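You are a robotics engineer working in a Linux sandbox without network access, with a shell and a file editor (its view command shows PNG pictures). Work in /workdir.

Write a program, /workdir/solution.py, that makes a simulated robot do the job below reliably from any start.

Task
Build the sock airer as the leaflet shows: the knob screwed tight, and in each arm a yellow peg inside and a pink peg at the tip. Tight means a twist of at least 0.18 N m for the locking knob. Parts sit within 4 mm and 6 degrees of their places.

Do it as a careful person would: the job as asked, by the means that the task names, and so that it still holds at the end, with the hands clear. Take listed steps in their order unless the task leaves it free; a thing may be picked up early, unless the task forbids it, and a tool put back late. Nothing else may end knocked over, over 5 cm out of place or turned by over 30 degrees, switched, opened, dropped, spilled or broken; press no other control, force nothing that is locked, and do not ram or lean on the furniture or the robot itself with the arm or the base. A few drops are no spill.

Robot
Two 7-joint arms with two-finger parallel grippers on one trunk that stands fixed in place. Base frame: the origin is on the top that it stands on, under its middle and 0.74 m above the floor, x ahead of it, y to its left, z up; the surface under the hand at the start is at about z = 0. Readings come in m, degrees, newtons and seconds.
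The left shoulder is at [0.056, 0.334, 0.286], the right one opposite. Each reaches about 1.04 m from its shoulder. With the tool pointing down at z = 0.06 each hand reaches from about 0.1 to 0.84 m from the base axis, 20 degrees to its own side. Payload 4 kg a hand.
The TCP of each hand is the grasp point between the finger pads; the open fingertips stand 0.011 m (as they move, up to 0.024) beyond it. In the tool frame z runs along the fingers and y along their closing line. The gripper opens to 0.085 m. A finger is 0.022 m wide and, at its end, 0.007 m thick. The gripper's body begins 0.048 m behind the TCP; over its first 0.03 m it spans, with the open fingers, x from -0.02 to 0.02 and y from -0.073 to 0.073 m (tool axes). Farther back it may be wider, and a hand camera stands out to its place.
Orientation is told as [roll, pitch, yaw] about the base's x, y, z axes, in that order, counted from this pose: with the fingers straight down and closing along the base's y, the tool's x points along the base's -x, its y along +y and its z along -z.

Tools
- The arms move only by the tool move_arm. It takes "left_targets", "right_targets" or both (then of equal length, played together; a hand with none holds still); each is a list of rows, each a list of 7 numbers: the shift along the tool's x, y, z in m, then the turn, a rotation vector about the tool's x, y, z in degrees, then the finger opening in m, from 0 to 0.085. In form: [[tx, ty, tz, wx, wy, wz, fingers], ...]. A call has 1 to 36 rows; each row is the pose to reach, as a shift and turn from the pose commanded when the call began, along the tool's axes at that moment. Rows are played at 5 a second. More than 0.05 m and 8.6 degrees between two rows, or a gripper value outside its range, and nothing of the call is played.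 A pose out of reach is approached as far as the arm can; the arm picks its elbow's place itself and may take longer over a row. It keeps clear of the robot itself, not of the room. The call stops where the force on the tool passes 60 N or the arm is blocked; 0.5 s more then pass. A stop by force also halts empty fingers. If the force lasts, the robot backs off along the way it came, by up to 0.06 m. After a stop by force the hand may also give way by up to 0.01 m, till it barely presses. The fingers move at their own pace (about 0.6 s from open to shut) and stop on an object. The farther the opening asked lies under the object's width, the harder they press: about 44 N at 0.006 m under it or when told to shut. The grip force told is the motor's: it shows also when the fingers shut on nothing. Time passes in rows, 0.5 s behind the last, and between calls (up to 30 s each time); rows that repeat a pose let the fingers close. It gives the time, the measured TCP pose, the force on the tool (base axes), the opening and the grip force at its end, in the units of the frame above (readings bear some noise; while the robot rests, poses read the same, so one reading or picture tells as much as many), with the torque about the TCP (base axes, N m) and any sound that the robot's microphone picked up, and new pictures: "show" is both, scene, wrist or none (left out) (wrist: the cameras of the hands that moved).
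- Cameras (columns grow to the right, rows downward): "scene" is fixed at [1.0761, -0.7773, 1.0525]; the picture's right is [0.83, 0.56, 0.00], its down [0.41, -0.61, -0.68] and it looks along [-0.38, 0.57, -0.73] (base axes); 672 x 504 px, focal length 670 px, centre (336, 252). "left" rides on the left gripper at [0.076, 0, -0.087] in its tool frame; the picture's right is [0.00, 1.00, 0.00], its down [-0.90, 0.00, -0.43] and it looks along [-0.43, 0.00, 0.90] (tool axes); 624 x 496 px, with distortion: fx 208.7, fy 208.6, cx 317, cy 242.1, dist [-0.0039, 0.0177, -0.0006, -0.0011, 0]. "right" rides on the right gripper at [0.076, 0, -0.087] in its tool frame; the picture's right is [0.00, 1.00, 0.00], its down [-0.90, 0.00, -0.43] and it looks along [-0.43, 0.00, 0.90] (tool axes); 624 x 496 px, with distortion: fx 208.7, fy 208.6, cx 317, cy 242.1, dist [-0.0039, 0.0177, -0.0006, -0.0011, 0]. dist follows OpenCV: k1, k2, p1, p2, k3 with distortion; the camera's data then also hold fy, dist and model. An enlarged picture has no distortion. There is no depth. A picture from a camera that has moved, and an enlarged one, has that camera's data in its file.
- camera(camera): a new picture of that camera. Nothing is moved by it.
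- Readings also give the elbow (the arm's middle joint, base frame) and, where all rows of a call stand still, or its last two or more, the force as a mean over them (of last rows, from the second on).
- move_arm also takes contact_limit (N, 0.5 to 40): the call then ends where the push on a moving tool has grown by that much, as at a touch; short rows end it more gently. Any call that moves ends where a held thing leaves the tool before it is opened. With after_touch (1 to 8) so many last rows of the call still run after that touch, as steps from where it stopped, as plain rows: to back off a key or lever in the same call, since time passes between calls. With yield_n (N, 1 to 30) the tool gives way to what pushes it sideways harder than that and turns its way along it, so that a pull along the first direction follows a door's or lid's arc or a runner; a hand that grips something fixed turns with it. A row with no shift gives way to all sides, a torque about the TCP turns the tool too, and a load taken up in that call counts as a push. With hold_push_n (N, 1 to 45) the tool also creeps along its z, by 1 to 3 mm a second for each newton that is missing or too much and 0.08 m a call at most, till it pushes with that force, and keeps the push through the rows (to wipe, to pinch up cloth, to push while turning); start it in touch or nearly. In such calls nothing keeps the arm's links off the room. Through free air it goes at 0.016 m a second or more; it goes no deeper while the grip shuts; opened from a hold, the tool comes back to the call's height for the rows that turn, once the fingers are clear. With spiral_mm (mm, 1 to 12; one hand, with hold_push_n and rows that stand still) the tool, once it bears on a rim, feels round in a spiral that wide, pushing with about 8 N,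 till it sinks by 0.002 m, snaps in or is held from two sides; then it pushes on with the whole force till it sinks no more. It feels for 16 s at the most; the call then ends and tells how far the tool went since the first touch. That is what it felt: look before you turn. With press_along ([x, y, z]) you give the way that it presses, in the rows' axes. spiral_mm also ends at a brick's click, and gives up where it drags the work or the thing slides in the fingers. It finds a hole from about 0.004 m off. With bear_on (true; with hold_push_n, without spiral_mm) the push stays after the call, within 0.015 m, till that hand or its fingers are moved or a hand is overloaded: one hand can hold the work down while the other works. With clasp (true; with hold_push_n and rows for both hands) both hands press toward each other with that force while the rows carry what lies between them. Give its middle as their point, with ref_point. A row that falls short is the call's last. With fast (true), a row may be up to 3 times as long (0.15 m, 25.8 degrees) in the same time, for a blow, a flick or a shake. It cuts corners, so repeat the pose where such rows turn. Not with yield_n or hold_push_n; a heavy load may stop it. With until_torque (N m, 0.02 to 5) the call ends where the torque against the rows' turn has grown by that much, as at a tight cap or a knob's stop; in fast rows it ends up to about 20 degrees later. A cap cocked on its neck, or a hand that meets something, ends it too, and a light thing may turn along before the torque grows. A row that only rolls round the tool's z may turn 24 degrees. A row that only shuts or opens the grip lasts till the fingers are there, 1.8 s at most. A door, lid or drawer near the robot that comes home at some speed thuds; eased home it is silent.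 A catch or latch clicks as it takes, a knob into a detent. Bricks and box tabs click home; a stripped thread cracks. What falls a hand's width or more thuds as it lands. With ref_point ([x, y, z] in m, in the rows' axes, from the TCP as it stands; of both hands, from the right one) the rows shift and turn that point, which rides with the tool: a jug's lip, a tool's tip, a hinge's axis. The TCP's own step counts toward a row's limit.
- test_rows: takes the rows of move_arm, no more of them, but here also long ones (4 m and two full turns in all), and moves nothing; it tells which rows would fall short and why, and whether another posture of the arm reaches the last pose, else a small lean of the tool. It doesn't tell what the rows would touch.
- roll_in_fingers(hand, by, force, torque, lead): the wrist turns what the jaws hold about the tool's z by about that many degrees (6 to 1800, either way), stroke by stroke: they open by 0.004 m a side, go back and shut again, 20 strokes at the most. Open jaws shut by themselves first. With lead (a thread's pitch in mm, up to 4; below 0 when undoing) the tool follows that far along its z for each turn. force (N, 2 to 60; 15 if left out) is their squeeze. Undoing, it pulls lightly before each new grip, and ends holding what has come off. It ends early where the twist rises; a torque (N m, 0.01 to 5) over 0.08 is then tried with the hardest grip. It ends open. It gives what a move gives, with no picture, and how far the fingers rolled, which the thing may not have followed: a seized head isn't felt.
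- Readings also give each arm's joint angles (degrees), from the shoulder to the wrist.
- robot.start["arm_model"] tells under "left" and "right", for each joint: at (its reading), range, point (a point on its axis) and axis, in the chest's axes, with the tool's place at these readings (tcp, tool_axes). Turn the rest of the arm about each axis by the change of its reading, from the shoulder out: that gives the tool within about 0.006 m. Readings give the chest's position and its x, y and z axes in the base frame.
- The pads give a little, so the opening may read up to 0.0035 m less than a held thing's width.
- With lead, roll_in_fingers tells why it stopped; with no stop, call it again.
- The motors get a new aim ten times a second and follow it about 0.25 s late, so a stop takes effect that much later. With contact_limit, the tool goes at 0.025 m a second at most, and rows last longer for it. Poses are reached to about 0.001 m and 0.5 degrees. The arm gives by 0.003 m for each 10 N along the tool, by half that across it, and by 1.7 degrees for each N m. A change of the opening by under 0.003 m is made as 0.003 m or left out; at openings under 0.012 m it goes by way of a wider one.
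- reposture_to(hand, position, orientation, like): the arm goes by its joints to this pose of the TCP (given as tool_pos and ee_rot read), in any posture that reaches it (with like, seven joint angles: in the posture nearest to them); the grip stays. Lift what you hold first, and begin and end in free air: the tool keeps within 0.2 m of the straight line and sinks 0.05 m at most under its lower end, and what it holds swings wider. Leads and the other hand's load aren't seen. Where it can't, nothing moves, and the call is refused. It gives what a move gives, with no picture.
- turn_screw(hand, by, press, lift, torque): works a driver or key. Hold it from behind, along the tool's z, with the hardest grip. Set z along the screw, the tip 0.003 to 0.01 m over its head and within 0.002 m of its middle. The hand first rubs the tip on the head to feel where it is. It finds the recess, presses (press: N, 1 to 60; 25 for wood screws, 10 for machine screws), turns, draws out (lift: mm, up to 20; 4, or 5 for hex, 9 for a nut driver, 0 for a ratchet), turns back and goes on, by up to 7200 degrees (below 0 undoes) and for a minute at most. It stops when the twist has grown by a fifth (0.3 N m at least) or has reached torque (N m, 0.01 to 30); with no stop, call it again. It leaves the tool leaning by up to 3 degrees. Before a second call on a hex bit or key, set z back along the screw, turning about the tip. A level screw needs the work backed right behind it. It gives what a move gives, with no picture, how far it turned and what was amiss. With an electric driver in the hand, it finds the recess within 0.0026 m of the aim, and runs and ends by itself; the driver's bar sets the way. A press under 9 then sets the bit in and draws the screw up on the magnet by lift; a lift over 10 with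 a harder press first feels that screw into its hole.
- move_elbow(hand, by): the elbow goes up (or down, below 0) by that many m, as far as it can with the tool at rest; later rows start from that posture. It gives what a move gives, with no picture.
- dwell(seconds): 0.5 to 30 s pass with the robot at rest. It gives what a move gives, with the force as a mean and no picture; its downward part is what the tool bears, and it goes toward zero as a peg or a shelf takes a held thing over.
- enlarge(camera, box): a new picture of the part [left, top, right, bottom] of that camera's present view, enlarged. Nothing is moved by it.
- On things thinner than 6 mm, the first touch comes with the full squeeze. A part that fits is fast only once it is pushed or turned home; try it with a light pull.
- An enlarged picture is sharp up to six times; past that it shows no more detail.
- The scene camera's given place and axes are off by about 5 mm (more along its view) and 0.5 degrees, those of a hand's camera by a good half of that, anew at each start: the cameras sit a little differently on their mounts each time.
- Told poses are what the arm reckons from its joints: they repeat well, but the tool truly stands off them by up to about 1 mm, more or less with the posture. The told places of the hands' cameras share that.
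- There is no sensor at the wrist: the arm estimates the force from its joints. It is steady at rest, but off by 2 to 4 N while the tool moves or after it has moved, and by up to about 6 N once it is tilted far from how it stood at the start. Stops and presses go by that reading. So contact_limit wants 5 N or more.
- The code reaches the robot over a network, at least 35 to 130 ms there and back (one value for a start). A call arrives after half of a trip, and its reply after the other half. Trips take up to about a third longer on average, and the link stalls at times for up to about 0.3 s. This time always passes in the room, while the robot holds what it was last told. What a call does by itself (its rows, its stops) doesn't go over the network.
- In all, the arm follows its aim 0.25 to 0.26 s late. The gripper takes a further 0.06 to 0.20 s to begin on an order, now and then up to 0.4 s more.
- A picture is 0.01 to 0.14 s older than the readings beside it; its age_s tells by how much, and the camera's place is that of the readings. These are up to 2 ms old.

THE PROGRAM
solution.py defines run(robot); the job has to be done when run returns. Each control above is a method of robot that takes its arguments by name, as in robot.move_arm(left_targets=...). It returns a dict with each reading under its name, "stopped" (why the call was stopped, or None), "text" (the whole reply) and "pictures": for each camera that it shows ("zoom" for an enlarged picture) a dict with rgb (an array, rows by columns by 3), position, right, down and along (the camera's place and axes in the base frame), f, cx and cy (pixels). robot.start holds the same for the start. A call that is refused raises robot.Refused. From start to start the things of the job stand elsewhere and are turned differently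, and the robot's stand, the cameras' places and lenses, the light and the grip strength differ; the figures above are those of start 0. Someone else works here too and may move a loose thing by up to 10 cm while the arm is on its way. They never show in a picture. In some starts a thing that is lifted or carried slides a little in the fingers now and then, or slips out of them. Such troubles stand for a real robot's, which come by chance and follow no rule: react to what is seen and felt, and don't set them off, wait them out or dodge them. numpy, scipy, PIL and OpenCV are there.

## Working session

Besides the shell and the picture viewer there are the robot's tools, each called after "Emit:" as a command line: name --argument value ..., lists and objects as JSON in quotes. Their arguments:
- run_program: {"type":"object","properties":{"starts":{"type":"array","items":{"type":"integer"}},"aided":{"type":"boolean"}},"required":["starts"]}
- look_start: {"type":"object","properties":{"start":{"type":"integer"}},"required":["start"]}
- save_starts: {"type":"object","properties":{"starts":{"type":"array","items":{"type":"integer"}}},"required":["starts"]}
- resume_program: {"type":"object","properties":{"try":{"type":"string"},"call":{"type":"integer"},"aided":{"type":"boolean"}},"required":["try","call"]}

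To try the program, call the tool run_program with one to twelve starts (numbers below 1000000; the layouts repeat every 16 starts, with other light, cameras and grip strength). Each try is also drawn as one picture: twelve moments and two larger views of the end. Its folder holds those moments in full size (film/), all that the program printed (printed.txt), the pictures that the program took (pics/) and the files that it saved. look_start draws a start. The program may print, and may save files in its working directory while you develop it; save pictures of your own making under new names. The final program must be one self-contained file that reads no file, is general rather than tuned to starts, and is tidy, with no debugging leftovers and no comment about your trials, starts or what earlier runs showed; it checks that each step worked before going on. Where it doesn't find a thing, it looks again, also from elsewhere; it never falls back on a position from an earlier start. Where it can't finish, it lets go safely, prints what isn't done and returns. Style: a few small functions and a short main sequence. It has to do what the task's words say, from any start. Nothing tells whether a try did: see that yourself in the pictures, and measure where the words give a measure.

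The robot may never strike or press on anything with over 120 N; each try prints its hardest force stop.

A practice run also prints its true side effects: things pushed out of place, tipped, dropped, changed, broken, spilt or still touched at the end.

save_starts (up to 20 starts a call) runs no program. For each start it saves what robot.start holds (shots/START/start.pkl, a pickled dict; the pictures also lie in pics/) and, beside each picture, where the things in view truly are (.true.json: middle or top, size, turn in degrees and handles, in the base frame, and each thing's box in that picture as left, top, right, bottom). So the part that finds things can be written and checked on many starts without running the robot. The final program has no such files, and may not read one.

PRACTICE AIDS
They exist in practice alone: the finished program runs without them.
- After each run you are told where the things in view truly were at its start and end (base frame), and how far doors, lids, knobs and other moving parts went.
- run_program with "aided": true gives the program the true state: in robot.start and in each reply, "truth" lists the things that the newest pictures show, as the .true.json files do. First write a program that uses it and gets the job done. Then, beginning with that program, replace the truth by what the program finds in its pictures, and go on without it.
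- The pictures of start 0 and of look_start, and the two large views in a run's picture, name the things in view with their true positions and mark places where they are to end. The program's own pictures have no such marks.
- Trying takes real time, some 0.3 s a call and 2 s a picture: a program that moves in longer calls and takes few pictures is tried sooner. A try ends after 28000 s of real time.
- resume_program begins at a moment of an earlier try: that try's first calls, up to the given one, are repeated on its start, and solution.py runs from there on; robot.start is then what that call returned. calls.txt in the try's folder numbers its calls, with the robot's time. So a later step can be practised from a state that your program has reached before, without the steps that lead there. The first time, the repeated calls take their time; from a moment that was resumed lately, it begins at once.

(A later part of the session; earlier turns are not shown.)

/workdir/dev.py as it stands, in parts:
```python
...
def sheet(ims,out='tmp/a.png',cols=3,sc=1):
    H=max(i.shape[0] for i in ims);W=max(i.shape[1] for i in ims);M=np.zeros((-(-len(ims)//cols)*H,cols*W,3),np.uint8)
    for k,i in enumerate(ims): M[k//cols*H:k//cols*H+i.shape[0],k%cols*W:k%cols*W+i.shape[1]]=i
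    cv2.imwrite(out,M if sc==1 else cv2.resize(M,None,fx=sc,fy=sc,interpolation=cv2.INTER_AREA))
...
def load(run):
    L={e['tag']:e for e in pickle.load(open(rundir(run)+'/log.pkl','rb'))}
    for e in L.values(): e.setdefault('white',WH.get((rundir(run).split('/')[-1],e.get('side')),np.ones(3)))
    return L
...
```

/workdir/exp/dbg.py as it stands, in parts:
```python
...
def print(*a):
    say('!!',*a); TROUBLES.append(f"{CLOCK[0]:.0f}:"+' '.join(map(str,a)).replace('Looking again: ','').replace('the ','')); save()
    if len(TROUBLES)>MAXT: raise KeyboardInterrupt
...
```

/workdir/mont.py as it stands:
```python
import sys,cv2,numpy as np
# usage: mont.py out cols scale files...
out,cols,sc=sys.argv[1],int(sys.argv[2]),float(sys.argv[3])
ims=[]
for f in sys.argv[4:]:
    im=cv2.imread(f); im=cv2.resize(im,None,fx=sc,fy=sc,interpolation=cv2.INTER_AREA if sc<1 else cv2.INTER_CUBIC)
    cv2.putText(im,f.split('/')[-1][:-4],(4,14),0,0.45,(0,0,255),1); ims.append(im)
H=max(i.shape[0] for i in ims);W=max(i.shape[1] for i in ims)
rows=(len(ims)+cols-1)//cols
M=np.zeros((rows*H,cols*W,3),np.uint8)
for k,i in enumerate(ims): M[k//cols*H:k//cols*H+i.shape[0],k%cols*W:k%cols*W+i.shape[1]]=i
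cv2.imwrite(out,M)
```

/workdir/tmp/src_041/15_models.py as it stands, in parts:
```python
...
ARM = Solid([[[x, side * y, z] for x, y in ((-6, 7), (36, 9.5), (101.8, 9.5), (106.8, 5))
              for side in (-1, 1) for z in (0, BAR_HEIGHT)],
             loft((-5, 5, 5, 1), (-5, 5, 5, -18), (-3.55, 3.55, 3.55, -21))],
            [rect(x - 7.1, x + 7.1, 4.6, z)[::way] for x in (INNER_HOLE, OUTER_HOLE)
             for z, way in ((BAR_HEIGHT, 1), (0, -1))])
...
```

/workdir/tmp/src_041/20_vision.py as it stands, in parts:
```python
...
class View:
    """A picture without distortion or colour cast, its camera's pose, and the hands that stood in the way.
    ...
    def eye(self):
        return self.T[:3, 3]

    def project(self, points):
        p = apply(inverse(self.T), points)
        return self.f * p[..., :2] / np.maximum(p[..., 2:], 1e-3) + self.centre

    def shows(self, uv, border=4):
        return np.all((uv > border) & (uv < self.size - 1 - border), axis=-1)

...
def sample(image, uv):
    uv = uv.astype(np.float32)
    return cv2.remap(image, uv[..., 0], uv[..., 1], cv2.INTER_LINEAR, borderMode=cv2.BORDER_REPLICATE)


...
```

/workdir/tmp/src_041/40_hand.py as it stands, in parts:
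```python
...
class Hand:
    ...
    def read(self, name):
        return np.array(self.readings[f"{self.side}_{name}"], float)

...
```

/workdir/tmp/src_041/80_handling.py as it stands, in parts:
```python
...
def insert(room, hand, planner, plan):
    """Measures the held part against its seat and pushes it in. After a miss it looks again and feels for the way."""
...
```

```bash
cd /workdir && cat src/20_vision.py; cat dev.py exp/dbg.py exp/arms_only.py
```

```text
# ---------------------------------------------------------------- pictures and model fitting

def ramp(value, low, high):
    return np.clip((value - low) / (high - low), 0, 1)


class View:
    """A picture without distortion or colour cast, its camera's pose, and the hands that stood in the way.

    Edges are taken from its image, and hues from its colours, in which blown-out light stays white.
    """

    def __init__(self, picture, mount, white, hands):
        axes = Rotation.from_matrix(np.c_[picture["right"], picture["down"], picture["along"]]).as_matrix()
        self.told = pose(picture["position"], axes)
        self.T, self.hands = self.told @ mount, list(hands)
        self.f, self.centre = picture["f"], np.array([picture["cx"], picture["cy"]]) - 0.5
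        rgb = picture["rgb"]
        self.raw, self.image, self.colours = (cv2.GaussianBlur(layer.astype(np.float32), (0, 0), 0.8)
                                              for layer in (rgb, rgb / white, np.minimum(rgb / white, 255 / white.max())))
        self.glare = (rgb.min(axis=2) > 222).astype(np.float32)
        self.size = np.array(self.image.shape[1::-1])
        self.tints, self.patch_lists, self.ridge_maps = {}, {}, {}

    @property
    def eye(self):
        return self.T[:3, 3]

    def project(self, points):
        p = apply(inverse(self.T), points)
        return self.f * p[..., :2] / np.maximum(p[..., 2:], 1e-3) + self.centre

    def shows(self, uv, border=4):
        return np.all((uv > border) & (uv < self.size - 1 - border), axis=-1)

    def pixels_per_mm(self, point):
        return self.f * MM / np.linalg.norm(point - self.eye)

    def rays(self, uv):
        uv = np.asarray(uv, float)
        return unit(np.concatenate([(uv - self.centre) / self.f, np.ones_like(uv[..., :1])], axis=-1) @ self.T[:3, :3].T)

    def ground(self, uv, z):
        """Where the pixels' rays come down to a height."""
        rays = self.rays(uv)
        return self.eye + rays * (z - self.eye[2]) / np.minimum(rays[..., 2:], -0.05)

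    def cover(self, bodies, margin):
        """A coarse mask of the pixels whose view of the table the bodies block."""
        uv = np.stack(np.meshgrid(*(np.arange(0, length, 4) + 1.5 for length in self.size)), axis=2)
        mask = hidden(self.ground(uv, 0.0).reshape(-1, 3), self.eye, bodies, margin).reshape(uv.shape[:2])
        return np.kron(mask, np.ones((4, 4), bool))[:self.size[1], :self.size[0]]

    @cached_property
    def tone(self):
        """A picture in which the green table is dark, grey things lighter and white ones lightest."""
        r, g = np.log(self.colours[..., 0] + 12), np.log(self.colours[..., 1] + 12)
        return r + 1.5 * np.minimum(r - g, 0.1)

    def ridges(self, slack):
        """At half size and for twelve directions: how surely an edge runs that way within slack pixels."""
        if slack not in self.ridge_maps:
            small = cv2.pyrDown(self.image)
            gx, gy = (cv2.Sobel(small, -1, *order) / (8 * (small.mean(axis=2, keepdims=True) + 40)) for order in ((1, 0), (0, 1)))
            whole = np.sum(gx ** 2 + gy ** 2, axis=2) + 1e-9
            across = [np.sum((gx * np.cos(a) - gy * np.sin(a)) ** 2, axis=2) for a in np.radians(np.arange(0, 180, 15))]
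            sure = [ramp(part / whole, 0.8, 0.93) * whole / (whole + 0.05 ** 2) for part in across]
            self.ridge_maps[slack] = np.array([cv2.GaussianBlur(cv2.dilate(layer, np.ones((3, 3)), iterations=slack // 2),
                                                                (0, 0), 0.5 + slack / 3) for layer in sure])
        return self.ridge_maps[slack]

    def tint(self, colour):
        """For each pixel, from 0 to 1, how surely it has that colour."""
        if colour not in self.tints:
            light, (red, green, blue) = self.colours.max(axis=2), np.moveaxis(self.raw, 2, 0)
            r, g, b = np.moveaxis(self.colours, 2, 0) / (light + 12)
            tint = {"yellow": lambda: ramp(np.minimum(g, 2 * r - g) - b + 0.08 * ramp(light, 140, 210), 0.24, 0.31),
                    "pink": lambda: np.maximum(ramp(np.minimum(2 * (r - g), r + b - 2 * g), 0.11, 0.17),
                                               ramp(np.minimum(red, blue) - green, 5, 12) * (red > 245)),
                    "blue": lambda: ramp(b - np.maximum(r, g), 0.1, 0.22)}[colour]().astype(np.float32)
            glare = self.colours.min(axis=2) > 205
            self.tints[colour] = np.where(glare, cv2.morphologyEx(tint, cv2.MORPH_CLOSE, np.ones((9, 9))), tint)
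        return self.tints[colour]

    def mask(self, colour):
        """The pixels that surely have a colour, with thin lines across it closed."""
        sure = cv2.blur(self.tint(colour), (2, 2))
        return cv2.morphologyEx(sure, cv2.MORPH_CLOSE, np.ones((1 + 2 * round(0.002 * self.f),) * 2)) > 0.75

    def patches(self, colour):
        """Far points along the rays of some pixels of a colour, and for each the number of its patch."""
        if colour not in self.patch_lists:
            labels = ndimage.label(self.mask(colour))[0][::5, ::5]
            self.patch_lists[colour] = self.eye + self.rays(5 * np.argwhere(labels)[:, ::-1]), labels[labels > 0]
        return self.patch_lists[colour]


def sample(image, uv):
    uv = uv.astype(np.float32)
    return cv2.remap(image, uv[..., 0], uv[..., 1], cv2.INTER_LINEAR, borderMode=cv2.BORDER_REPLICATE)


def hidden(points, eye, bodies, margin=0.5 * MM):
    """Whether any of the bodies lies between each point and the eye."""
    result = np.zeros(len(points), bool)
    rays = points - eye
    for body in bodies:
        along = np.clip((rays @ (body.middle - eye)) / np.sum(rays * rays, axis=1), 0, 1)
        near = np.linalg.norm(eye + along[:, None] * rays - body.middle, axis=1) < body.solid.radius + margin
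        near &= ~result
        if near.any():
            local = inverse(body.T)
            result[near] = body.solid.hides(apply(local, points[near]), apply(local, eye), margin)
    return result


def coverage(body, view, others):
    """The share that a body explains of the patches of its colour that it touches, apart from its like and the hands."""
    if not body.colour:
        return 1.0
    points, numbers = view.patches(body.colour)
    inside = hidden(points, view.eye, [body], 0.8 * MM)
    rest = points[np.isin(numbers, numbers[inside]) & ~inside]
    stray = ~hidden(rest, view.eye, [*view.hands, *(other for other in others if other.colour == body.colour)], 2 * MM)
    return inside.sum() / max(inside.sum() + stray.sum(), 1)


def visible_edges(body, view, others):
    """The body's edge points that the view should show, and which of them are on an outline."""
    edges, eye = body.solid.edges, apply(inverse(body.T), view.eye)
    sight = unit(eye - edges.points)
    face1, face2 = np.sum(sight * edges.n1, axis=1), np.sum(sight * edges.n2, axis=1)
    outline = face1 * face2 < 0
    i = np.flatnonzero(outline | (edges.sharp & (np.minimum(face1, face2) > 0.08)))
    i = i[view.shows(view.project(apply(body.T, edges.points[i])))]
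    i = i[~body.solid.hides(edges.points[i], eye, -0.03 * MM)]
    i = i[~hidden(apply(body.T, edges.points[i]), view.eye, [*others, *view.hands])]
    return i, outline[i]


Match = namedtuple("Match", "slope offset weight found length normal washed")


def match_edges(body, view, visible, sigma):
    """Looks across each visible edge point for the picture's edge, some sigma pixels to either side.

    Gives the pixels that the point moves for a nudge of the body, the pixels that it should move,
    a weight, how well an edge was found there (0 to 1), the pixels of edge that it stands for, its normal
    and whether it lies amid glare.
    """
    (i, outline), edges, R = visible, body.solid.edges, body.T[:3, :3]
    points = apply(body.T, edges.points[i])
    uv = view.project(points)
    tangent = view.project(points + edges.along[i] @ R.T) - uv
    length, tangent = np.linalg.norm(tangent, axis=1), unit(tangent)
    normal = tangent[:, ::-1] * [-1, 1]
    local = apply(inverse(view.T), points)
    slope = np.c_[normal, -np.sum(normal * local[:, :2], axis=1) / local[:, 2]] @ view.T[:3, :3].T
    slope *= view.f / local[:, 2:]
    outward = np.where(np.sum(slope * ((edges.n1 + edges.n2)[i] @ R.T), axis=1) < 0, -1, 1)[:, None]
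    normal, slope = normal * outward, slope * outward

    steps = np.arange(-int(2.5 * sigma + 4), int(2.5 * sigma + 4) + 1)
    line = uv[:, None] + steps[:, None] * normal[:, None]
    profile = sum(sample(view.image, line + k * tangent[:, None]) for k in (-1.5, 0, 1.5)) / 3
    gradient = np.linalg.norm(profile[:, 2:] - profile[:, :-2], axis=2) / 2
    before, here, after = gradient[:, :-2], gradient[:, 1:-1], gradient[:, 2:]
    peak = (here >= before) & (here > after)
    offset = steps[2:-2] + peak * 0.5 * (before - after) / np.minimum(before - 2 * here + after, -1e-6)
    contrast = (here / (profile[:, 2:-2].mean(axis=2) + 40)) ** 2
    found, glare = contrast / (contrast + 0.025 ** 2), sample(view.glare, line)
    washed = glare[:, np.abs(steps) <= 4].min(axis=1)
    if body.colour:
        tint = sample(view.tint(body.colour), line)
        inner, outer, maybe = tint[:, :-4], tint[:, 4:], np.maximum(0.1 + 0.9 * tint, 0.6 * glare)
        found = np.where(outline[:, None], np.maximum(found * maybe[:, :-4] * (1 - 0.4 * outer), inner - outer),
                         found * np.maximum(maybe[:, :-4], maybe[:, 4:]))
        length *= 1 - 0.8 * washed
    found = found * peak * np.exp(-0.5 * (offset / sigma) ** 2)
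    best = np.arange(len(i)), found.argmax(axis=1)
    length = np.minimum(length, 20) * np.where(outline, 1.0, 0.6)
    return Match(np.c_[slope, np.cross(points - body.T[:3, 3], slope)], offset[best],
                 found[best] * length / (8 * sigma ** 2), found[best], length, normal, washed)


def robust_step(slope, offset, weight, sigma, stiffness, pull):
    """The nudge that best explains the edge offsets, against a spring that pulls to the prior pose."""
    x = np.zeros(slope.shape[1])
    for k in range(3):
        w = weight / (1 + ((offset - slope @ x) / (sigma * (1.5, 0.8, 0.5)[k])) ** 2)
        x = np.linalg.solve(slope.T @ (slope * w[:, None]) + stiffness, slope.T @ (w * offset) + stiffness @ pull)
    return x


def spring(mm, degrees, axes=np.eye(3)):
    """Stiffness of a prior on a pose, from its spread along and about the given axes."""
    spread = np.r_[np.broadcast_to(mm, 3) * MM, np.radians(np.broadcast_to(degrees, 3))]
    both = np.kron(np.eye(2), axes)
    return both @ np.diag(spread ** -2.0) @ both.T


def search_widths(first, last):
    count = int(np.ceil(np.log(first / last) / np.log(1.6)))
    return [first, *np.geomspace(first, last, count + 1), last]


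class Fit(namedtuple("Fit", "T score seen weakest covered washed", defaults=(0, 0, 0, 1, 0))):
    """A pose and what speaks for it.

    Score is the share of the visible edges found there, and weakest that share in the worst direction.
    Seen is the length of edge in view, in mm. Covered is the share of the colour there that is explained,
    and washed the share of the edges that is lost in glare.
    """

    @property
    def evidence(self):
        return (self.score * self.covered ** 2 - 0.35) * self.seen


def slide(body, view, others, reach, count=1):
    """Slides the body across the view, by up to reach (mm), to places where its edges roughly meet the picture's."""
    (i, outline), edges, scale = visible_edges(body, view, others), body.solid.edges, view.pixels_per_mm(body.middle)
    if not len(i):
        return []
    uv, ahead = (view.project(apply(body.T, edges.points[i] + k * edges.along[i])) for k in (0, 1))
    way = np.rint(np.arctan2(*(ahead - uv).T) / np.pi * 12).astype(int) % 12
    length = np.linalg.norm(ahead - uv, axis=1) / scale * np.where(outline, 1.0, 0.6)
    shifts = np.array(list(itertools.product(np.arange(-reach, reach + 0.1, 1.25), repeat=2)))
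    x, y = np.clip(np.rint((uv + scale * shifts[:, None]) / 2).astype(int), 0, view.size // 2 - 1).T
    score = length @ view.ridges(round(0.45 * scale))[way[:, None], y, x] / length.sum()
    places = []
    for _ in range(count):
        best = score.argmax()
        places.append(Fit(shifted(body.T, view.T[:3, :2] @ shifts[best] * MM), score[best], length.sum()))
        score[np.linalg.norm(shifts - shifts[best], axis=1) < 2] = 0
    return places


def fit(body, views, others=(), stiffness=spring(5, 10), search=2.0):
    """Fits the body's pose to the edges in the views, looking up to about twice search (mm) away."""
    moved, finest = body.at(body.T), 0.15 if len(views) == 1 else 0.3
    for k, width in enumerate(search_widths(search, finest)):
        if k % 2 == 0:
            shown = [(view, visible_edges(moved, view, others)) for view in views]
            shown = [(view, visible) for view, visible in shown if len(visible[0])]
        if not shown:
            return Fit(body.T)
        scales = [view.pixels_per_mm(moved.middle) for view, _ in shown]
        sigmas = [max(width * scale, 1.2) for scale in scales]
        matches = [match_edges(moved, view, visible, sigma) for (view, visible), sigma in zip(shown, sigmas)]
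        slope, offset, weight, found, length, normal, washed = (np.concatenate(column) for column in zip(*matches))
        counts = [len(m.offset) for m in matches]
        moved.T = nudged(moved.T, robust_step(slope, offset, weight, np.repeat(sigmas, counts), stiffness,
                                              difference(body.T, moved.T)))
    shares = np.linalg.solve((normal.T * length) @ normal + 0.01 * np.eye(2), (normal.T * length * found) @ normal)
    return Fit(moved.T, found @ length / length.sum(), np.sum(length / np.repeat(scales, counts)),
               np.linalg.eigvals(shares).real.min(), coverage(moved, views[0], others), np.mean(washed * (1 - found)))


def best_fit(body, starts, views, others, stiffness, search, enough=1.0):
    """The best of the fits from several starting poses; it stops at one that is good enough."""
    fits = []
    for T in starts:
        fits.append(fit(body.at(T), views, others, stiffness, search))
        if min(fits[-1].score, fits[-1].covered) >= enough:
            break
    return max(fits, key=lambda found: found.evidence, default=Fit(body.T))


def refit(body, view, others, stiffness, reach, besides=()):
    """Fits a body that should be within reach (mm) of its pose, or of one of some other poses besides."""
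    ray, slid = unit(body.middle - view.eye), []
    give = stiffness[:3, :3] @ ray / (ray @ stiffness[:3, :3] @ ray)
    for T in (body.T, *besides):
        for found in slide(body.at(T), view, others, reach, 3):
            start = shifted(found.T, -ray * (give @ (found.T[:3, 3] - T[:3, 3])))
            slid.append(found._replace(T=start, covered=coverage(body.at(start), view, others) ** 0.5))
    starts = [found.T for found in sorted(slid, key=lambda found: -found.evidence)[:5 + len(besides) // 8]]
    return best_fit(body, [body.T, *starts], [view], others, stiffness, 1.5, 0.93)


def calibrate(body, views, stiffness):
    """How a hand camera truly sits against its told place, from its views of one body at rest."""
    mount, moved = np.eye(4), body.at(body.T)
    both = np.block([[stiffness, np.zeros((6, 6))], [np.zeros((6, 6)), spring(4, 0.3)]])
    for width in search_widths(8.0, 0.25):
        columns = []
        for view in views:
            view.T = view.told @ mount
            sigma = max(width * view.pixels_per_mm(moved.middle), 1.2)
            m = match_edges(moved, view, visible_edges(moved, view, ()), sigma)
            R, lever = view.told[:3, :3], np.cross(np.eye(3), view.eye - moved.T[:3, 3])
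            carried = np.block([[R, lever @ R], [np.zeros((3, 3)), R]])
            columns.append((np.c_[m.slope, -m.slope @ carried], m.offset, m.weight, np.full(len(m.offset), sigma)))
        x = robust_step(*map(np.concatenate, zip(*columns)), both,
                        np.r_[difference(body.T, moved.T), difference(np.eye(4), mount)])
        moved.T, mount = nudged(moved.T, x[:6]), nudged(mount, x[6:])
    for view in views:
        view.T = view.told @ mount
    return mount, moved.T


# development helpers: load the sources, draw overlays
import glob,pickle,json,time,sys
for f in sorted(glob.glob('/workdir/src/*.py')): exec(compile(open(f).read(),f,'exec'))
np.set_printoptions(precision=2,suppress=True,linewidth=170)
def draw(view,bodies,others=(),sc=1,text=''):
    im=cv2.resize(view.image[:,:,::-1].clip(0,255).astype(np.uint8),None,fx=sc,fy=sc,interpolation=cv2.INTER_CUBIC)
    for b in bodies:
        i,o=visible_edges(b,view,[x for x in others if x is not b]);e=b.solid.edges
        p=view.project(apply(b.T,e.points[i]-e.along[i]*.3));q=view.project(apply(b.T,e.points[i]+e.along[i]*.3))
        col={'pink':(255,0,0),'yellow':(0,0,0),'blue':(0,255,255)}.get(b.colour,(0,0,255))
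        for a,c in zip(p,q): cv2.line(im,tuple(((a+.5)*sc*16-8).astype(int)),tuple(((c+.5)*sc*16-8).astype(int)),col,1,cv2.LINE_AA,4)
    cv2.putText(im,text,(4,14),0,0.5,(0,0,255),1)
    return im
def sheet(ims,out='tmp/a.png',cols=3,sc=1):
    H=max(i.shape[0] for i in ims);W=max(i.shape[1] for i in ims);M=np.zeros((-(-len(ims)//cols)*H,cols*W,3),np.uint8)
    for k,i in enumerate(ims): M[k//cols*H:k//cols*H+i.shape[0],k%cols*W:k%cols*W+i.shape[1]]=i
    cv2.imwrite(out,M if sc==1 else cv2.resize(M,None,fx=sc,fy=sc,interpolation=cv2.INTER_AREA))
def show6(x): return np.round(x*[1e3,1e3,1e3,57.3,57.3,57.3],2)
SOL=dict(STAND=STAND,HEXAGON=HEXAGON,STUD=STUD,HUB=HUB,ARM=ARM,KNOB=KNOB,PEG=PEG,PEG_TRAY=PEG_TRAY,ARM_TRAY=ARM_TRAY,LEAFLET=LEAFLET,COLUMN=COLUMN,UPPER_ARM=UPPER_ARM,FOREARM=FOREARM)
def rundir(run): return glob.glob(f'/workdir/runs/{run}*')[0]
WH=pickle.load(open('/workdir/tmp/white.pkl','rb'))
def load(run):
    L={e['tag']:e for e in pickle.load(open(rundir(run)+'/log.pkl','rb'))}
    for e in L.values(): e.setdefault('white',WH.get((rundir(run).split('/')[-1],e.get('side')),np.ones(3)))
    return L
def view_of(e):
    p=dict(e['pic'])
    if p['rgb'].ndim<3: p['rgb']=cv2.imdecode(p['rgb'],1)
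    return View(p,e['mount'],e['white'],[Body(gripper(round(min(o,.085)/MM)),T) for T,o in e['hands']])
def unpack(L): return [Body(SOL[n],T,c) for n,T,c in L]
def bodies_of(e): return unpack(e.get('bodies',[]))
class Rb: pass
def room_at(run,tag,ql=None,qr=None):
    """a Room as known at a logged view, with the arms in given postures (parked if None)"""
    d=pickle.load(open(rundir(run)+'/room.pkl','rb')); r=Rb(); r.start=d['start']; room=Room(r); e=load(run)[tag]
    for b in unpack(e['things']):
        name={id(LEAFLET):'leaflet',id(STAND):'stand',id(PEG_TRAY):'peg tray',id(ARM_TRAY):'arm tray'}.get(id(b.solid))
        if name: room.fixtures[name]=b
        else: room.loose.append(Part([k for k in KINDS if k.solid is b.solid and k.colour==b.colour][0],b.T))
    for kind in KINDS:
        if not all(s.part for s in room.seats): break
        room.add_seats(kind)
        for s in room.free_seats(kind):
            for p in room.lying(kind):
                o=s.offset(p.T)
                if o.aside<0.006 and abs(o.above)<0.01 and not s.part: s.part=p; s.home=True; room.loose.remove(p)
    for h,q,m in zip(room.hands,(ql,qr),d['mounts']): h.mount=m; set_q(h,h.parked_posture if q is None else q)
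    return room
def set_q(h,q):
    T=h.kinematics.forward(np.array([q],float))[0][0]
    h.readings.update({h.side+'_joint angles':list(q),h.side+'_tool_pos':T[:3,3],h.side+'_ee_rot':Rotation.from_matrix(T[:3,:3]@DOWN).as_euler('xyz',True)})
def nm(b): return next((k for k,v in SOL.items() if v is b.solid),'GRIP')
def why_route(h,goal,obstacles,onward,pr=print):
    begin=h.read('joint angles'); pr('q',begin.round(),'from',(h.T[:3,3]*1e3).round(),'to',(goal[:3,3]*1e3).round(),goal[:3,2].round(2),'tool room',[round(h.tool_room(T,obstacles,0.012)*1e3,1) for T in (h.T,goal)],'postures',[q.round() for q in h.postures([goal,*onward],obstacles)])
    for rows in list(h.routes(h.T,goal))[::2]:
        poses=rows+through([goal,*onward]); P=[begin]
        for T in poses: P.append(h.kinematics.settle(P[-1][None],T[None],2)[0])
        m=h.kinematics.margin(np.array(P),np.array([h.T,*poses])); i=m[1:].argmin()
        R=[min(h.tool_room(T,obstacles,0.012) if k<len(rows) else 1,h.limb_room(q,obstacles,0.012)) for k,(T,q) in enumerate(zip(poses,P[1:]))]; j=np.argmin(R)
        w=min(((separation(a,[b],0.02),nm(a),nm(b)) for a in [Body(gripper(h.opening),poses[j]),*h.limbs(P[j+1])] for b in obstacles))
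        pr(len(rows),'margin',m[1:].min().round(),'at',i,P[i+1].round(),'jump',np.abs(np.diff(P,axis=0)).max().round(),'room',round(min(R)*1e3,1),'at',j,w[1:])
import pickle,time,sys
np.set_printoptions(precision=2,suppress=True,linewidth=200)
LOG=[]; OUT=open('trace.txt','w'); CLOCK=[0,time.time()]
_print=print
def say(*a): _print(f'{CLOCK[0]:6.1f}/{time.time()-CLOCK[1]:4.0f}',*a,file=OUT,flush=True)
def show6(x): return np.round(x*[1e3,1e3,1e3,57.3,57.3,57.3],1)
NAMES={id(v):k for k,v in dict(STAND=STAND,HEXAGON=HEXAGON,STUD=STUD,HUB=HUB,ARM=ARM,KNOB=KNOB,PEG=PEG,PEG_TRAY=PEG_TRAY,ARM_TRAY=ARM_TRAY,LEAFLET=LEAFLET,COLUMN=COLUMN,UPPER_ARM=UPPER_ARM,FOREARM=FOREARM).items()}
def pack(bodies): return [(NAMES[id(b.solid)],b.T.copy(),b.colour) for b in bodies if id(b.solid) in NAMES]
def where(T): return f"p={np.round(T[:3,3]*1e3,1)} yaw={yaw_of(T):.1f} tilt={tilt_of(T):.1f}"
def caller(n=2):
    f=sys._getframe(n); names=[]
    while f and len(names)<2:
        if f.f_code.co_name not in('inner','best_fit','refit','<genexpr>','<listcomp>','<lambda>','line','play') and not f.f_code.co_name.startswith('_'): names.append(f.f_code.co_name)
        f=f.f_back
    return '<'.join(names)
_call=Hand.call; NCALL=[0]
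def _call2(self,control,**k):
    r=_call(self,control,**k); CLOCK[0]=r.get('time',CLOCK[0]); NCALL[0]+=1
    if control!='enlarge':
        rows=k.get(self.side+'_targets',[])
        say(f"   c{NCALL[0]} {self.side[0]} {control if not rows else len(rows)} {caller()} p={np.round(self.T[:3,3]*1e3,1)} F={self.read('wrist_force')} op={self.read('opening')*1e3:.1f}",self.read('joint angles').round() if len(rows)>5 or not rows else '',(r['stopped'] or '')[:130],*[l[:200] for l in r['text'].split('\n') if l.split(':')[0] not in r and 'mean' not in l and 'stopped' not in l][:2])
    return r
Hand.call=_call2
_look=Hand.look
def _look2(self,point=None,radius=1.0):
    v=_look(self,point,radius); p=dict(self.readings['pictures']['zoom']); p['rgb']=cv2.imencode('.jpg',p['rgb'],[1,93,cv2.IMWRITE_JPEG_SAMPLING_FACTOR,cv2.IMWRITE_JPEG_SAMPLING_FACTOR_444])[1]
    v.entry=dict(tag=f'v{len(LOG)}',why=caller(),pic=p,mount=self.mount,white=self.white,side=self.side,hands=[(x.T,x.opening*MM) for x in (self,self.other)],point=point,things=pack(ROOM[0].things),bodies=[],fits=[]); LOG.append(v.entry)
    tr=self.readings.get('truth'); v.entry['truth']=tr
    if tr and point is not None and v.entry['why'].startswith(('inspect','measure_loose')):
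        try:
            things=tr if isinstance(tr,list) else tr['things']; t=min(things,key=lambda t:np.linalg.norm(np.array(t['centre'])-point))
            say('  truth',t['name'],t['centre'],t['yaw'],t['tilt'],t['foot_top_z'])
        except Exception as x: say('  truth?',repr(x),str(tr)[:200])
    return v
Hand.look=_look2
DEPTH=[0]
def _wrap(name):
    fn=globals()[name]
    def inner(body,*a,**k):
        DEPTH[0]+=1; t=time.time()
        try: f=fn(body,*a,**k)
        finally: DEPTH[0]-=1
        if not DEPTH[0]:
            views=[x for y in a for x in (y if isinstance(y,list) else [y]) if isinstance(x,View)]
            e=views[0].entry; e['bodies']+=pack([body.at(f.T)]); e['fits'].append((body.T.copy(),f.score,f.seen))
            say(f" fit {e['tag']} {caller()} {body.colour or ''}{NAMES[id(body.solid)]} {where(f.T)} score={f.score:.2f} seen={f.seen:.0f} cov={f.covered:.2f} d={show6(difference(f.T,body.T))} {time.time()-t:.1f}s")
        return f
    globals()[name]=inner
for _n in('fit','best_fit','refit'):
    if _n in globals(): _wrap(_n)
_identify=identify
def identify(kind,view,rough,others,likely=None):
    DEPTH[0]+=1; t=time.time()
    try: f=_identify(kind,view,rough,others,likely)
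    finally: DEPTH[0]-=1
    e=view.entry; e['bodies']+=pack([Part(kind,f.T)]); e['fits'].append((rough,f.score,f.seen)); e['likely']=likely
    say(f" idn {e['tag']} {caller()} {kind.name} {where(f.T)} score={f.score:.2f} seen={f.seen:.0f} cov={f.covered:.2f}", '' if likely is None else f'd={show6(difference(f.T,likely))}',f"{time.time()-t:.1f}s")
    return f
def _step(name,owner=None):
    fn=getattr(owner,name) if owner else globals()[name]
    def inner(*a,**k):
        if not owner: say('>>',name,*[x.side if isinstance(x,Hand) else x.name if isinstance(x,Kind) else x.kind.name if isinstance(x,Seat) else '' for x in a])
        t=time.time(); r=fn(*a,**k)
        if owner: say('  plan',name,r and {k:(round(float(v),3) if isinstance(v,float) else v.side if isinstance(v,Hand) else (v.family,v.width) if isinstance(v,Grasp) else np.round(v.T[:3,3]*1e3) if isinstance(v,(Seat,Body)) else v if isinstance(v,int) else '') for k,v in r._asdict().items() if k not in('away','spin','place')},f'{time.time()-t:.1f}s')
        elif name in('enter','screw','push','withdraw'): say('<<',name,r)
        elif name=='inspect': say('<< inspect home',a[1].home)
        return r
    setattr(owner,name,inner) if owner else globals().__setitem__(name,inner)
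for _n in 'survey pick_up pass_over put_down enter push withdraw screw insert leave_in_seat drive_home take_arm centre_hub review inspect look_down slacken take_stock explore'.split(): _step(_n)
for _n in ('pickup','handover'): _step(_n,Planner)
TROUBLES=[]
def print(*a):
    say('!!',*a); TROUBLES.append(f"{CLOCK[0]:.0f}:"+' '.join(map(str,a)).replace('Looking again: ','').replace('the ','')); save()
    if len(TROUBLES)>MAXT: raise KeyboardInterrupt
MAXT=8
_run=run
def run(robot):
    import traceback
    try: _run(robot)
    except KeyboardInterrupt: pass
    except Exception: say(traceback.format_exc()); _print(traceback.format_exc()[-600:])
    finally:
        save(); _print(' | '.join(TROUBLES),f'real {time.time()-CLOCK[1]:.0f}s')
ROOM=[None]; _init=Room.__init__
def _init2(self,robot): _init(self,robot); ROOM[0]=self
Room.__init__=_init2
def save():
    room=ROOM[0]; pickle.dump(LOG,open('log.pkl','wb'))
    pickle.dump(dict(things=pack(room.things),mounts=[h.mount for h in room.hands],start={k:v for k,v in room.hands[0].robot.start.items() if k!='truth'}),open('room.pkl','wb'))
MAXT=3
_mount_all=mount_all
def mount_all(room,kind,problems):
    if kind is KNOBS: raise KeyboardInterrupt
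    return _mount_all(room,kind,problems)
```

```bash
cd /workdir && ls runs | tail -8; ls runs/043_start176 | head; cat runs/043_start176/printed.txt | sort | uniq -c | sort -rn | head -20; ls runs/043_start176/pics | wc -l; python3 mont.py tmp/a.png 3 0.6 $(for n in 819 820 824 875 876 1400; do ls runs/043_start176/pics/*${n}_*.png | grep "/0*${n}_" | head -1; done)
```

```text
043_start176
043_start191
043_start193
043_start194
043_start201
044_start176
045_start160
045_start176
calls.txt
film
film.png
pics
printed.txt
solution.py
     11 Looking again: the left hand found no way to its goal.
      9 Looking again: no arm is in sight.
      6 Looking again: the arm is not where it was.
      1 Not done: arm (1 of 6), locking knob (1 of 1), yellow peg (6 of 6), pink peg (6 of 6)
      1 Looking again: there is no room to grip the arm.
      1 Looking again: the fingers did not get the part.
      1 Looking again: the arm is not seen well in the fingers.
      1 Looking again: the arm cannot go in as it is held.
8028
```

View /workdir/tmp/a.png

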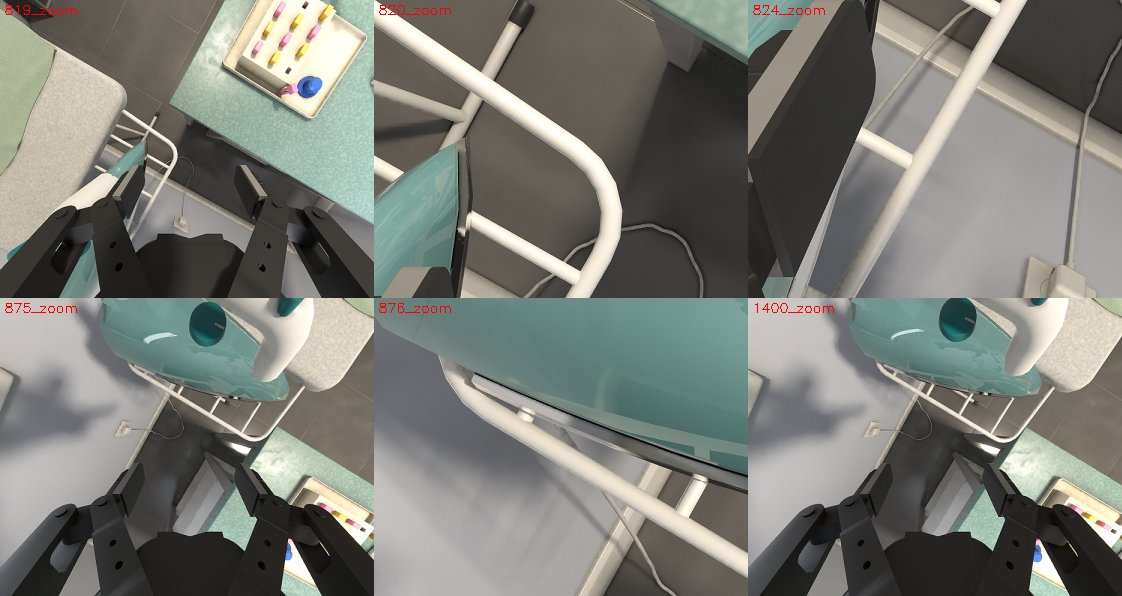

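View /workdir/start0/pics/000_scene.png

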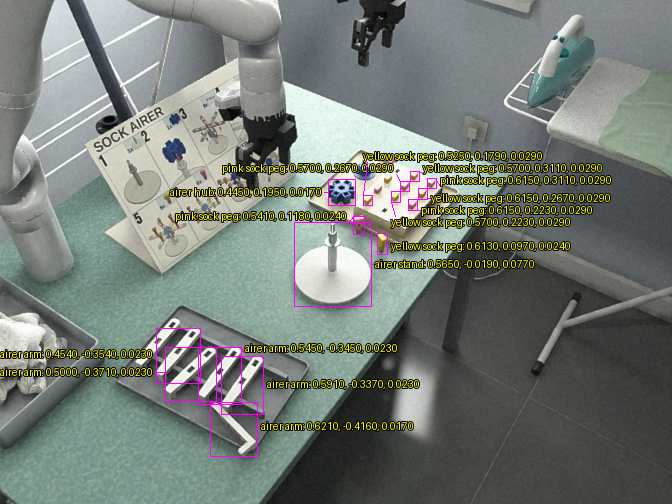

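```bash
cd /workdir && head -c 900 runs/043_start176/calls.txt; echo; grep -n -i "stop" runs/043_start176/calls.txt | head -12 | cut -c1-250; ls shots | head -40 | tr '\n' ' '; cat shots/0/pics/000_scene.true.json 2>/dev/null | head -c 1200; ls shots/0 shots/0/pics
```

```text
1 6.2 s move_arm
2 8.2 s reposture_to
3 13.6 s move_arm
4 13.7 s enlarge
5 16.5 s move_arm
6 16.5 s enlarge
7 18.0 s move_arm
8 18.0 s enlarge
9 21.1 s move_arm
10 22.9 s move_arm
11 23.0 s enlarge
12 25.2 s move_arm
13 25.2 s enlarge
14 26.6 s move_arm
15 26.7 s enlarge
16 31.7 s move_arm
17 31.8 s enlarge
18 35.7 s move_arm
19 35.7 s enlarge
20 42.9 s move_arm
21 42.9 s enlarge
22 47.8 s move_arm
23 51.7 s move_arm
24 51.8 s enlarge
25 56.4 s move_arm
26 56.4 s enlarge
27 60.3 s move_arm
28 60.4 s enlarge
29 67.9 s move_arm
30 70.5 s move_arm
31 70.5 s enlarge
32 70.6 s enlarge
33 71.0 s enlarge
34 73.6 s enlarge
35 75.9 s enlarge
36 78.3 s enlarge
37 80.8 s enlarge
38 83.5 s enlarge
39 88.2 s move_arm
40 91.4 s move_arm
41 91.5 s enlarge
42 91.5 s enlarge
43 91.9 s enlarge
44 93.1 s enlarge
45 94.3 s enlarge
46 95.5 s enlarge
47 95.7 s enlarge
48 96.0 s enlarge
49 96.2 s enlarge
50 96
0 1 10 11 12 13 14 15 2 3 4 5 6 7 8 {"time_s": 0.0, "things": [{"name": "airer stand", "centre": [0.565, -0.019, 0.077], "size": [0.16, 0.16, 0.154], "yaw": -172.0, "tilt": 0, "foot_top_z": [0.0, 0.155], "box": [294, 222, 371, 306]}, {"name": "airer hub", "centre": [0.445, 0.195, 0.017], "size": [0.062, 0.061, 0.026], "yaw": 90.0, "tilt": 0, "foot_top_z": [0.004, 0.03], "box": [328, 179, 355, 205]}, {"name": "airer arm", "centre": [0.621, -0.416, 0.017], "size": [0.113, 0.019, 0.031], "yaw": 169.0, "tilt": 88, "foot_top_z": [0.003, 0.031], "box": [210, 402, 257, 456]}, {"name": "yellow sock peg", "centre": [0.613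, 0.097, 0.024], "size": [0.021, 0.012, 0.048], "yaw": 153.0, "tilt": 0, "foot_top_z": [0.0, 0.048], "box": [377, 233, 387, 254]}, {"name": "pink sock peg", "centre": [0.615, 0.223, 0.029], "size": [0.021, 0.012, 0.048], "yaw": 90.0, "tilt": 0, "foot_top_z": [0.005, 0.053], "box": [408, 199, 417, 210]}, {"name": "airer arm", "centre": [0.591, -0.337, 0.023], "size": [0.113, 0.019, 0.031], "yaw": 96.0, "tilt": 0, "foot_top_z": [0.007, 0.038], "box": [221, 356, 263, 414]}, {"name": "yellow sock peg", "centre": [0.615, 0.267, 0.029], "size": [0.021, 0.012, 0.048], "yaw": 90.0, "tilt": 0, "foot_top_z": [0.005, 0.shots/0:
pics
start.pkl

shots/0/pics:
000_left.json
000_left.png
000_left.true.json
000_right.json
000_right.png
000_right.true.json
000_scene.json
000_scene.png
000_scene.true.json
```

```bash
cd /workdir && for n in 817 818 819 820 824 874 875 876 1400; do f=$(ls runs/043_start176/pics/*.json | grep "/0*${n}_" | head -1); python3 -c "
import json,sys; d=json.load(open('$f')); print('$n', [round(x,3) for x in d['position']], [round(x,2) for x in d['along']], round(d['f']))"; done; ls runs | grep -c start; for r in runs/*/log.pkl; do echo $r; done | wc -l
```

```text
819 [0.653, 0.547, 0.355] [-0.05, 0.09, -0.99] 214
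820 [0.653, 0.547, 0.355] [-0.05, 0.09, -0.99] 1068
824 [0.653, 0.547, 0.355] [-0.05, 0.09, -0.99] 1113
875 [0.61, 0.71, 0.354] [-0.09, -0.05, -0.99] 214
876 [0.61, 0.71, 0.354] [-0.09, -0.05, -0.99] 1020
1400 [0.612, 0.712, 0.353] [-0.09, -0.05, -0.99] 214
143
91Traceback (most recent call last):
  File "<string>", line 2, in <module>
    import json,sys; d=json.load(open('')); print('817', [round(x,3) for x in d['position']], [round(x,2) for x in d['along']], round(d['f']))
                                 ~~~~^^^^
FileNotFoundError: [Errno 2] No such file or directory: ''
Traceback (most recent call last):
  File "<string>", line 2, in <module>
    import json,sys; d=json.load(open('')); print('818', [round(x,3) for x in d['position']], [round(x,2) for x in d['along']], round(d['f']))
                                 ~~~~^^^^
FileNotFoundError: [Errno 2] No such file or directory: ''
Traceback (most recent call last):
  File "<string>", line 2, in <module>
    import json,sys; d=json.load(open('')); print('874', [round(x,3) for x in d['position']], [round(x,2) for x in d['along']], round(d['f']))
                                 ~~~~^^^^
FileNotFoundError: [Errno 2] No such file or directory: ''
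```

```bash
cd /workdir && ls shots; cat > tmp/t60.py <<'EOF'
import sys; sys.path.insert(0,"/workdir")
from dev import *
ims=[]
for n in range(16):
    try: d=pickle.load(open(f'shots/{n}/start.pkl','rb'))
    except Exception as x: print(n,x); continue
    p=d['pictures']['scene']; v=View(p,np.eye(4),np.ones(3),[])
    x,y=np.arange(1.0,-0.2,-0.005),np.arange(0.9,-0.9,-0.005)
    g=np.stack(np.broadcast_arrays(x[:,None],y,0.0),axis=2); uv=v.project(g)
    im=(sample(v.image,uv)*v.shows(uv)[...,None])[...,::-1].clip(0,255).astype(np.uint8).copy()
    for gx in (0.22,0.45,0.68):
        for gy in (-0.5,-0.25,0,0.25,0.5): cv2.circle(im,(int((0.9-gy)/.005),int((1-gx)/.005)),2,(0,0,255),-1)
    cv2.putText(im,str(n),(4,14),0,0.5,(0,0,255),1); ims.append(im)
sheet(ims,cols=4)
EOF
python3 tmp/t60.py
```

```text
0
1
10
11
12
13
14
15
2
3
4
5
6
7
8
9 [Errno 2] No such file or directory: 'shots/9/start.pkl'
```

View /workdir/tmp/a.png

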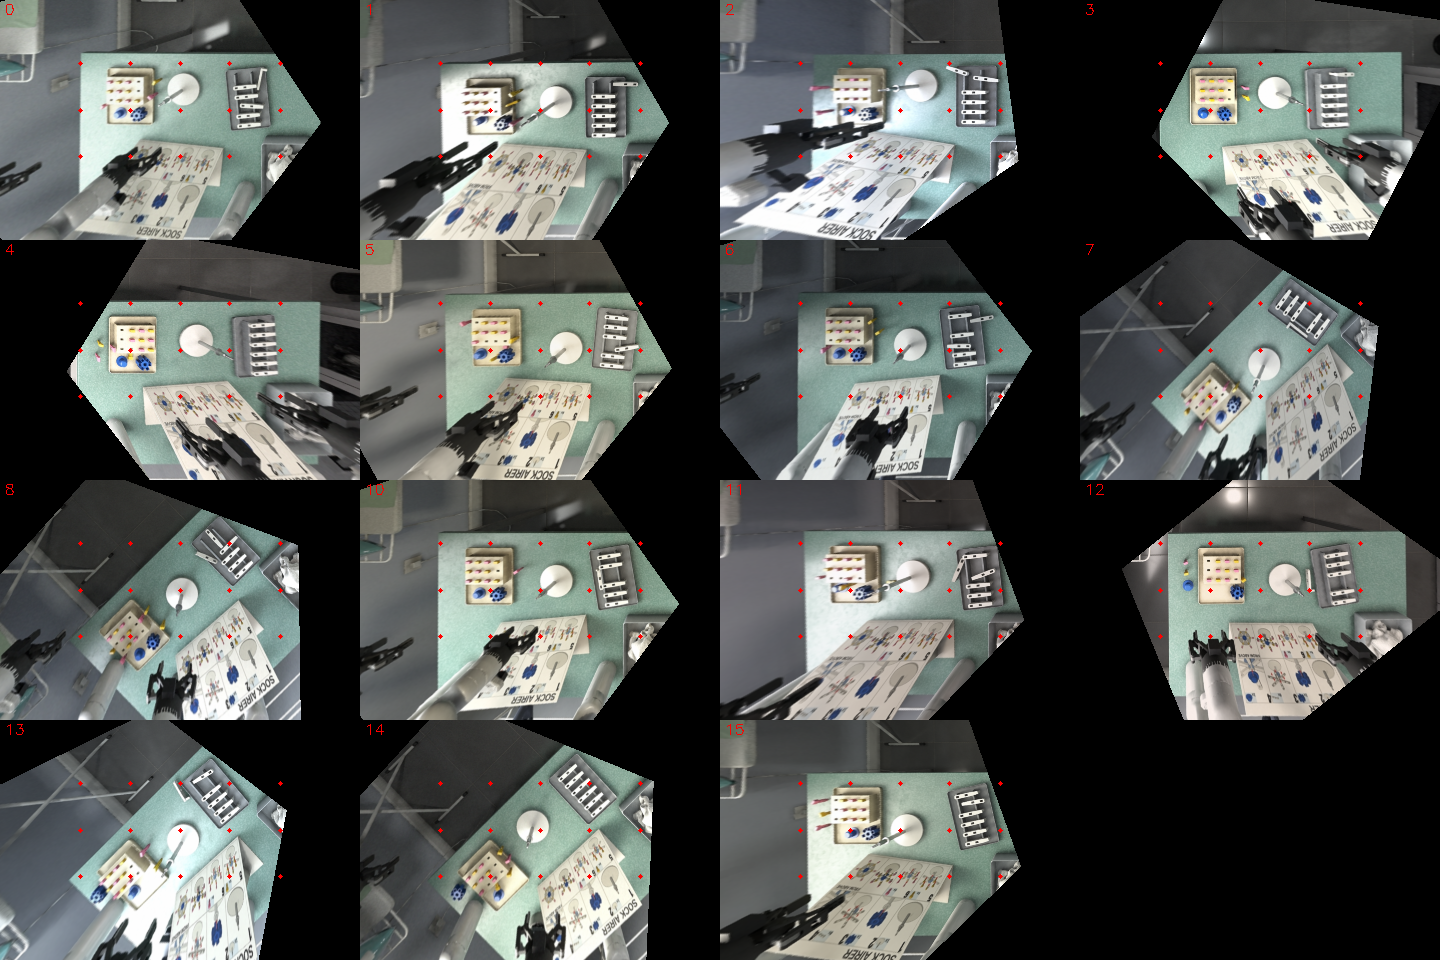

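```bash
cd /workdir && cat > tmp/t61.py <<'EOF'
import re,glob
rows=[]
for f in sorted(glob.glob('runs/*/trace.txt')):
    L=open(f).read().split('\n')
    by={}
    for l in L:
        m=re.search(r' fit (v\d+) (\S+) ARM .*tilt=(\S+) score=(\S+) seen=(\d+)',l)
        if m and ('measure_held' in m[2]): by.setdefault(m[1],[]).append((m[2],float(m[4]),int(m[5])))
    for v,x in by.items():
        fl=[y for y in x if y[0].startswith('measure_held')]; he=[y for y in x if y[0].startswith('held_fit')]
        if fl and he:
            ev=lambda y:(y[1]-.35)*y[2]
            h=he[0] if len(he)==1 or ev(he[1])<=ev(he[0])+4 else he[1]
            d=ev(fl[0])*fl[0][1]-ev(h)*h[1]
            rows.append((f.split('/')[1],v,h[1:],fl[0][1:],round(d,1)))
print(len(rows))
for r in rows:
    if r[-1]>2: print(r)
import numpy as np
d=np.array([r[3][0]-r[2][0] for r in rows]); print(np.percentile(d,[1,10,50,90,97,99]))
EOF
python3 tmp/t61.py
```

```text
796
('031_start140', 'v74', (0.92, 125), (0.93, 126), 2.4)
('031_start140', 'v75', (0.68, 226), (0.69, 227), 2.5)
('040_start178', 'v101', (0.85, 281), (0.86, 307), 15.2)
('041_start108', 'v75', (0.77, 222), (0.78, 222), 2.7)
('045_start176', 'v226', (0.84, 211), (0.84, 231), 8.2)
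[-0.25 -0.22 -0.14 -0.07 -0.03  0.  ]
```

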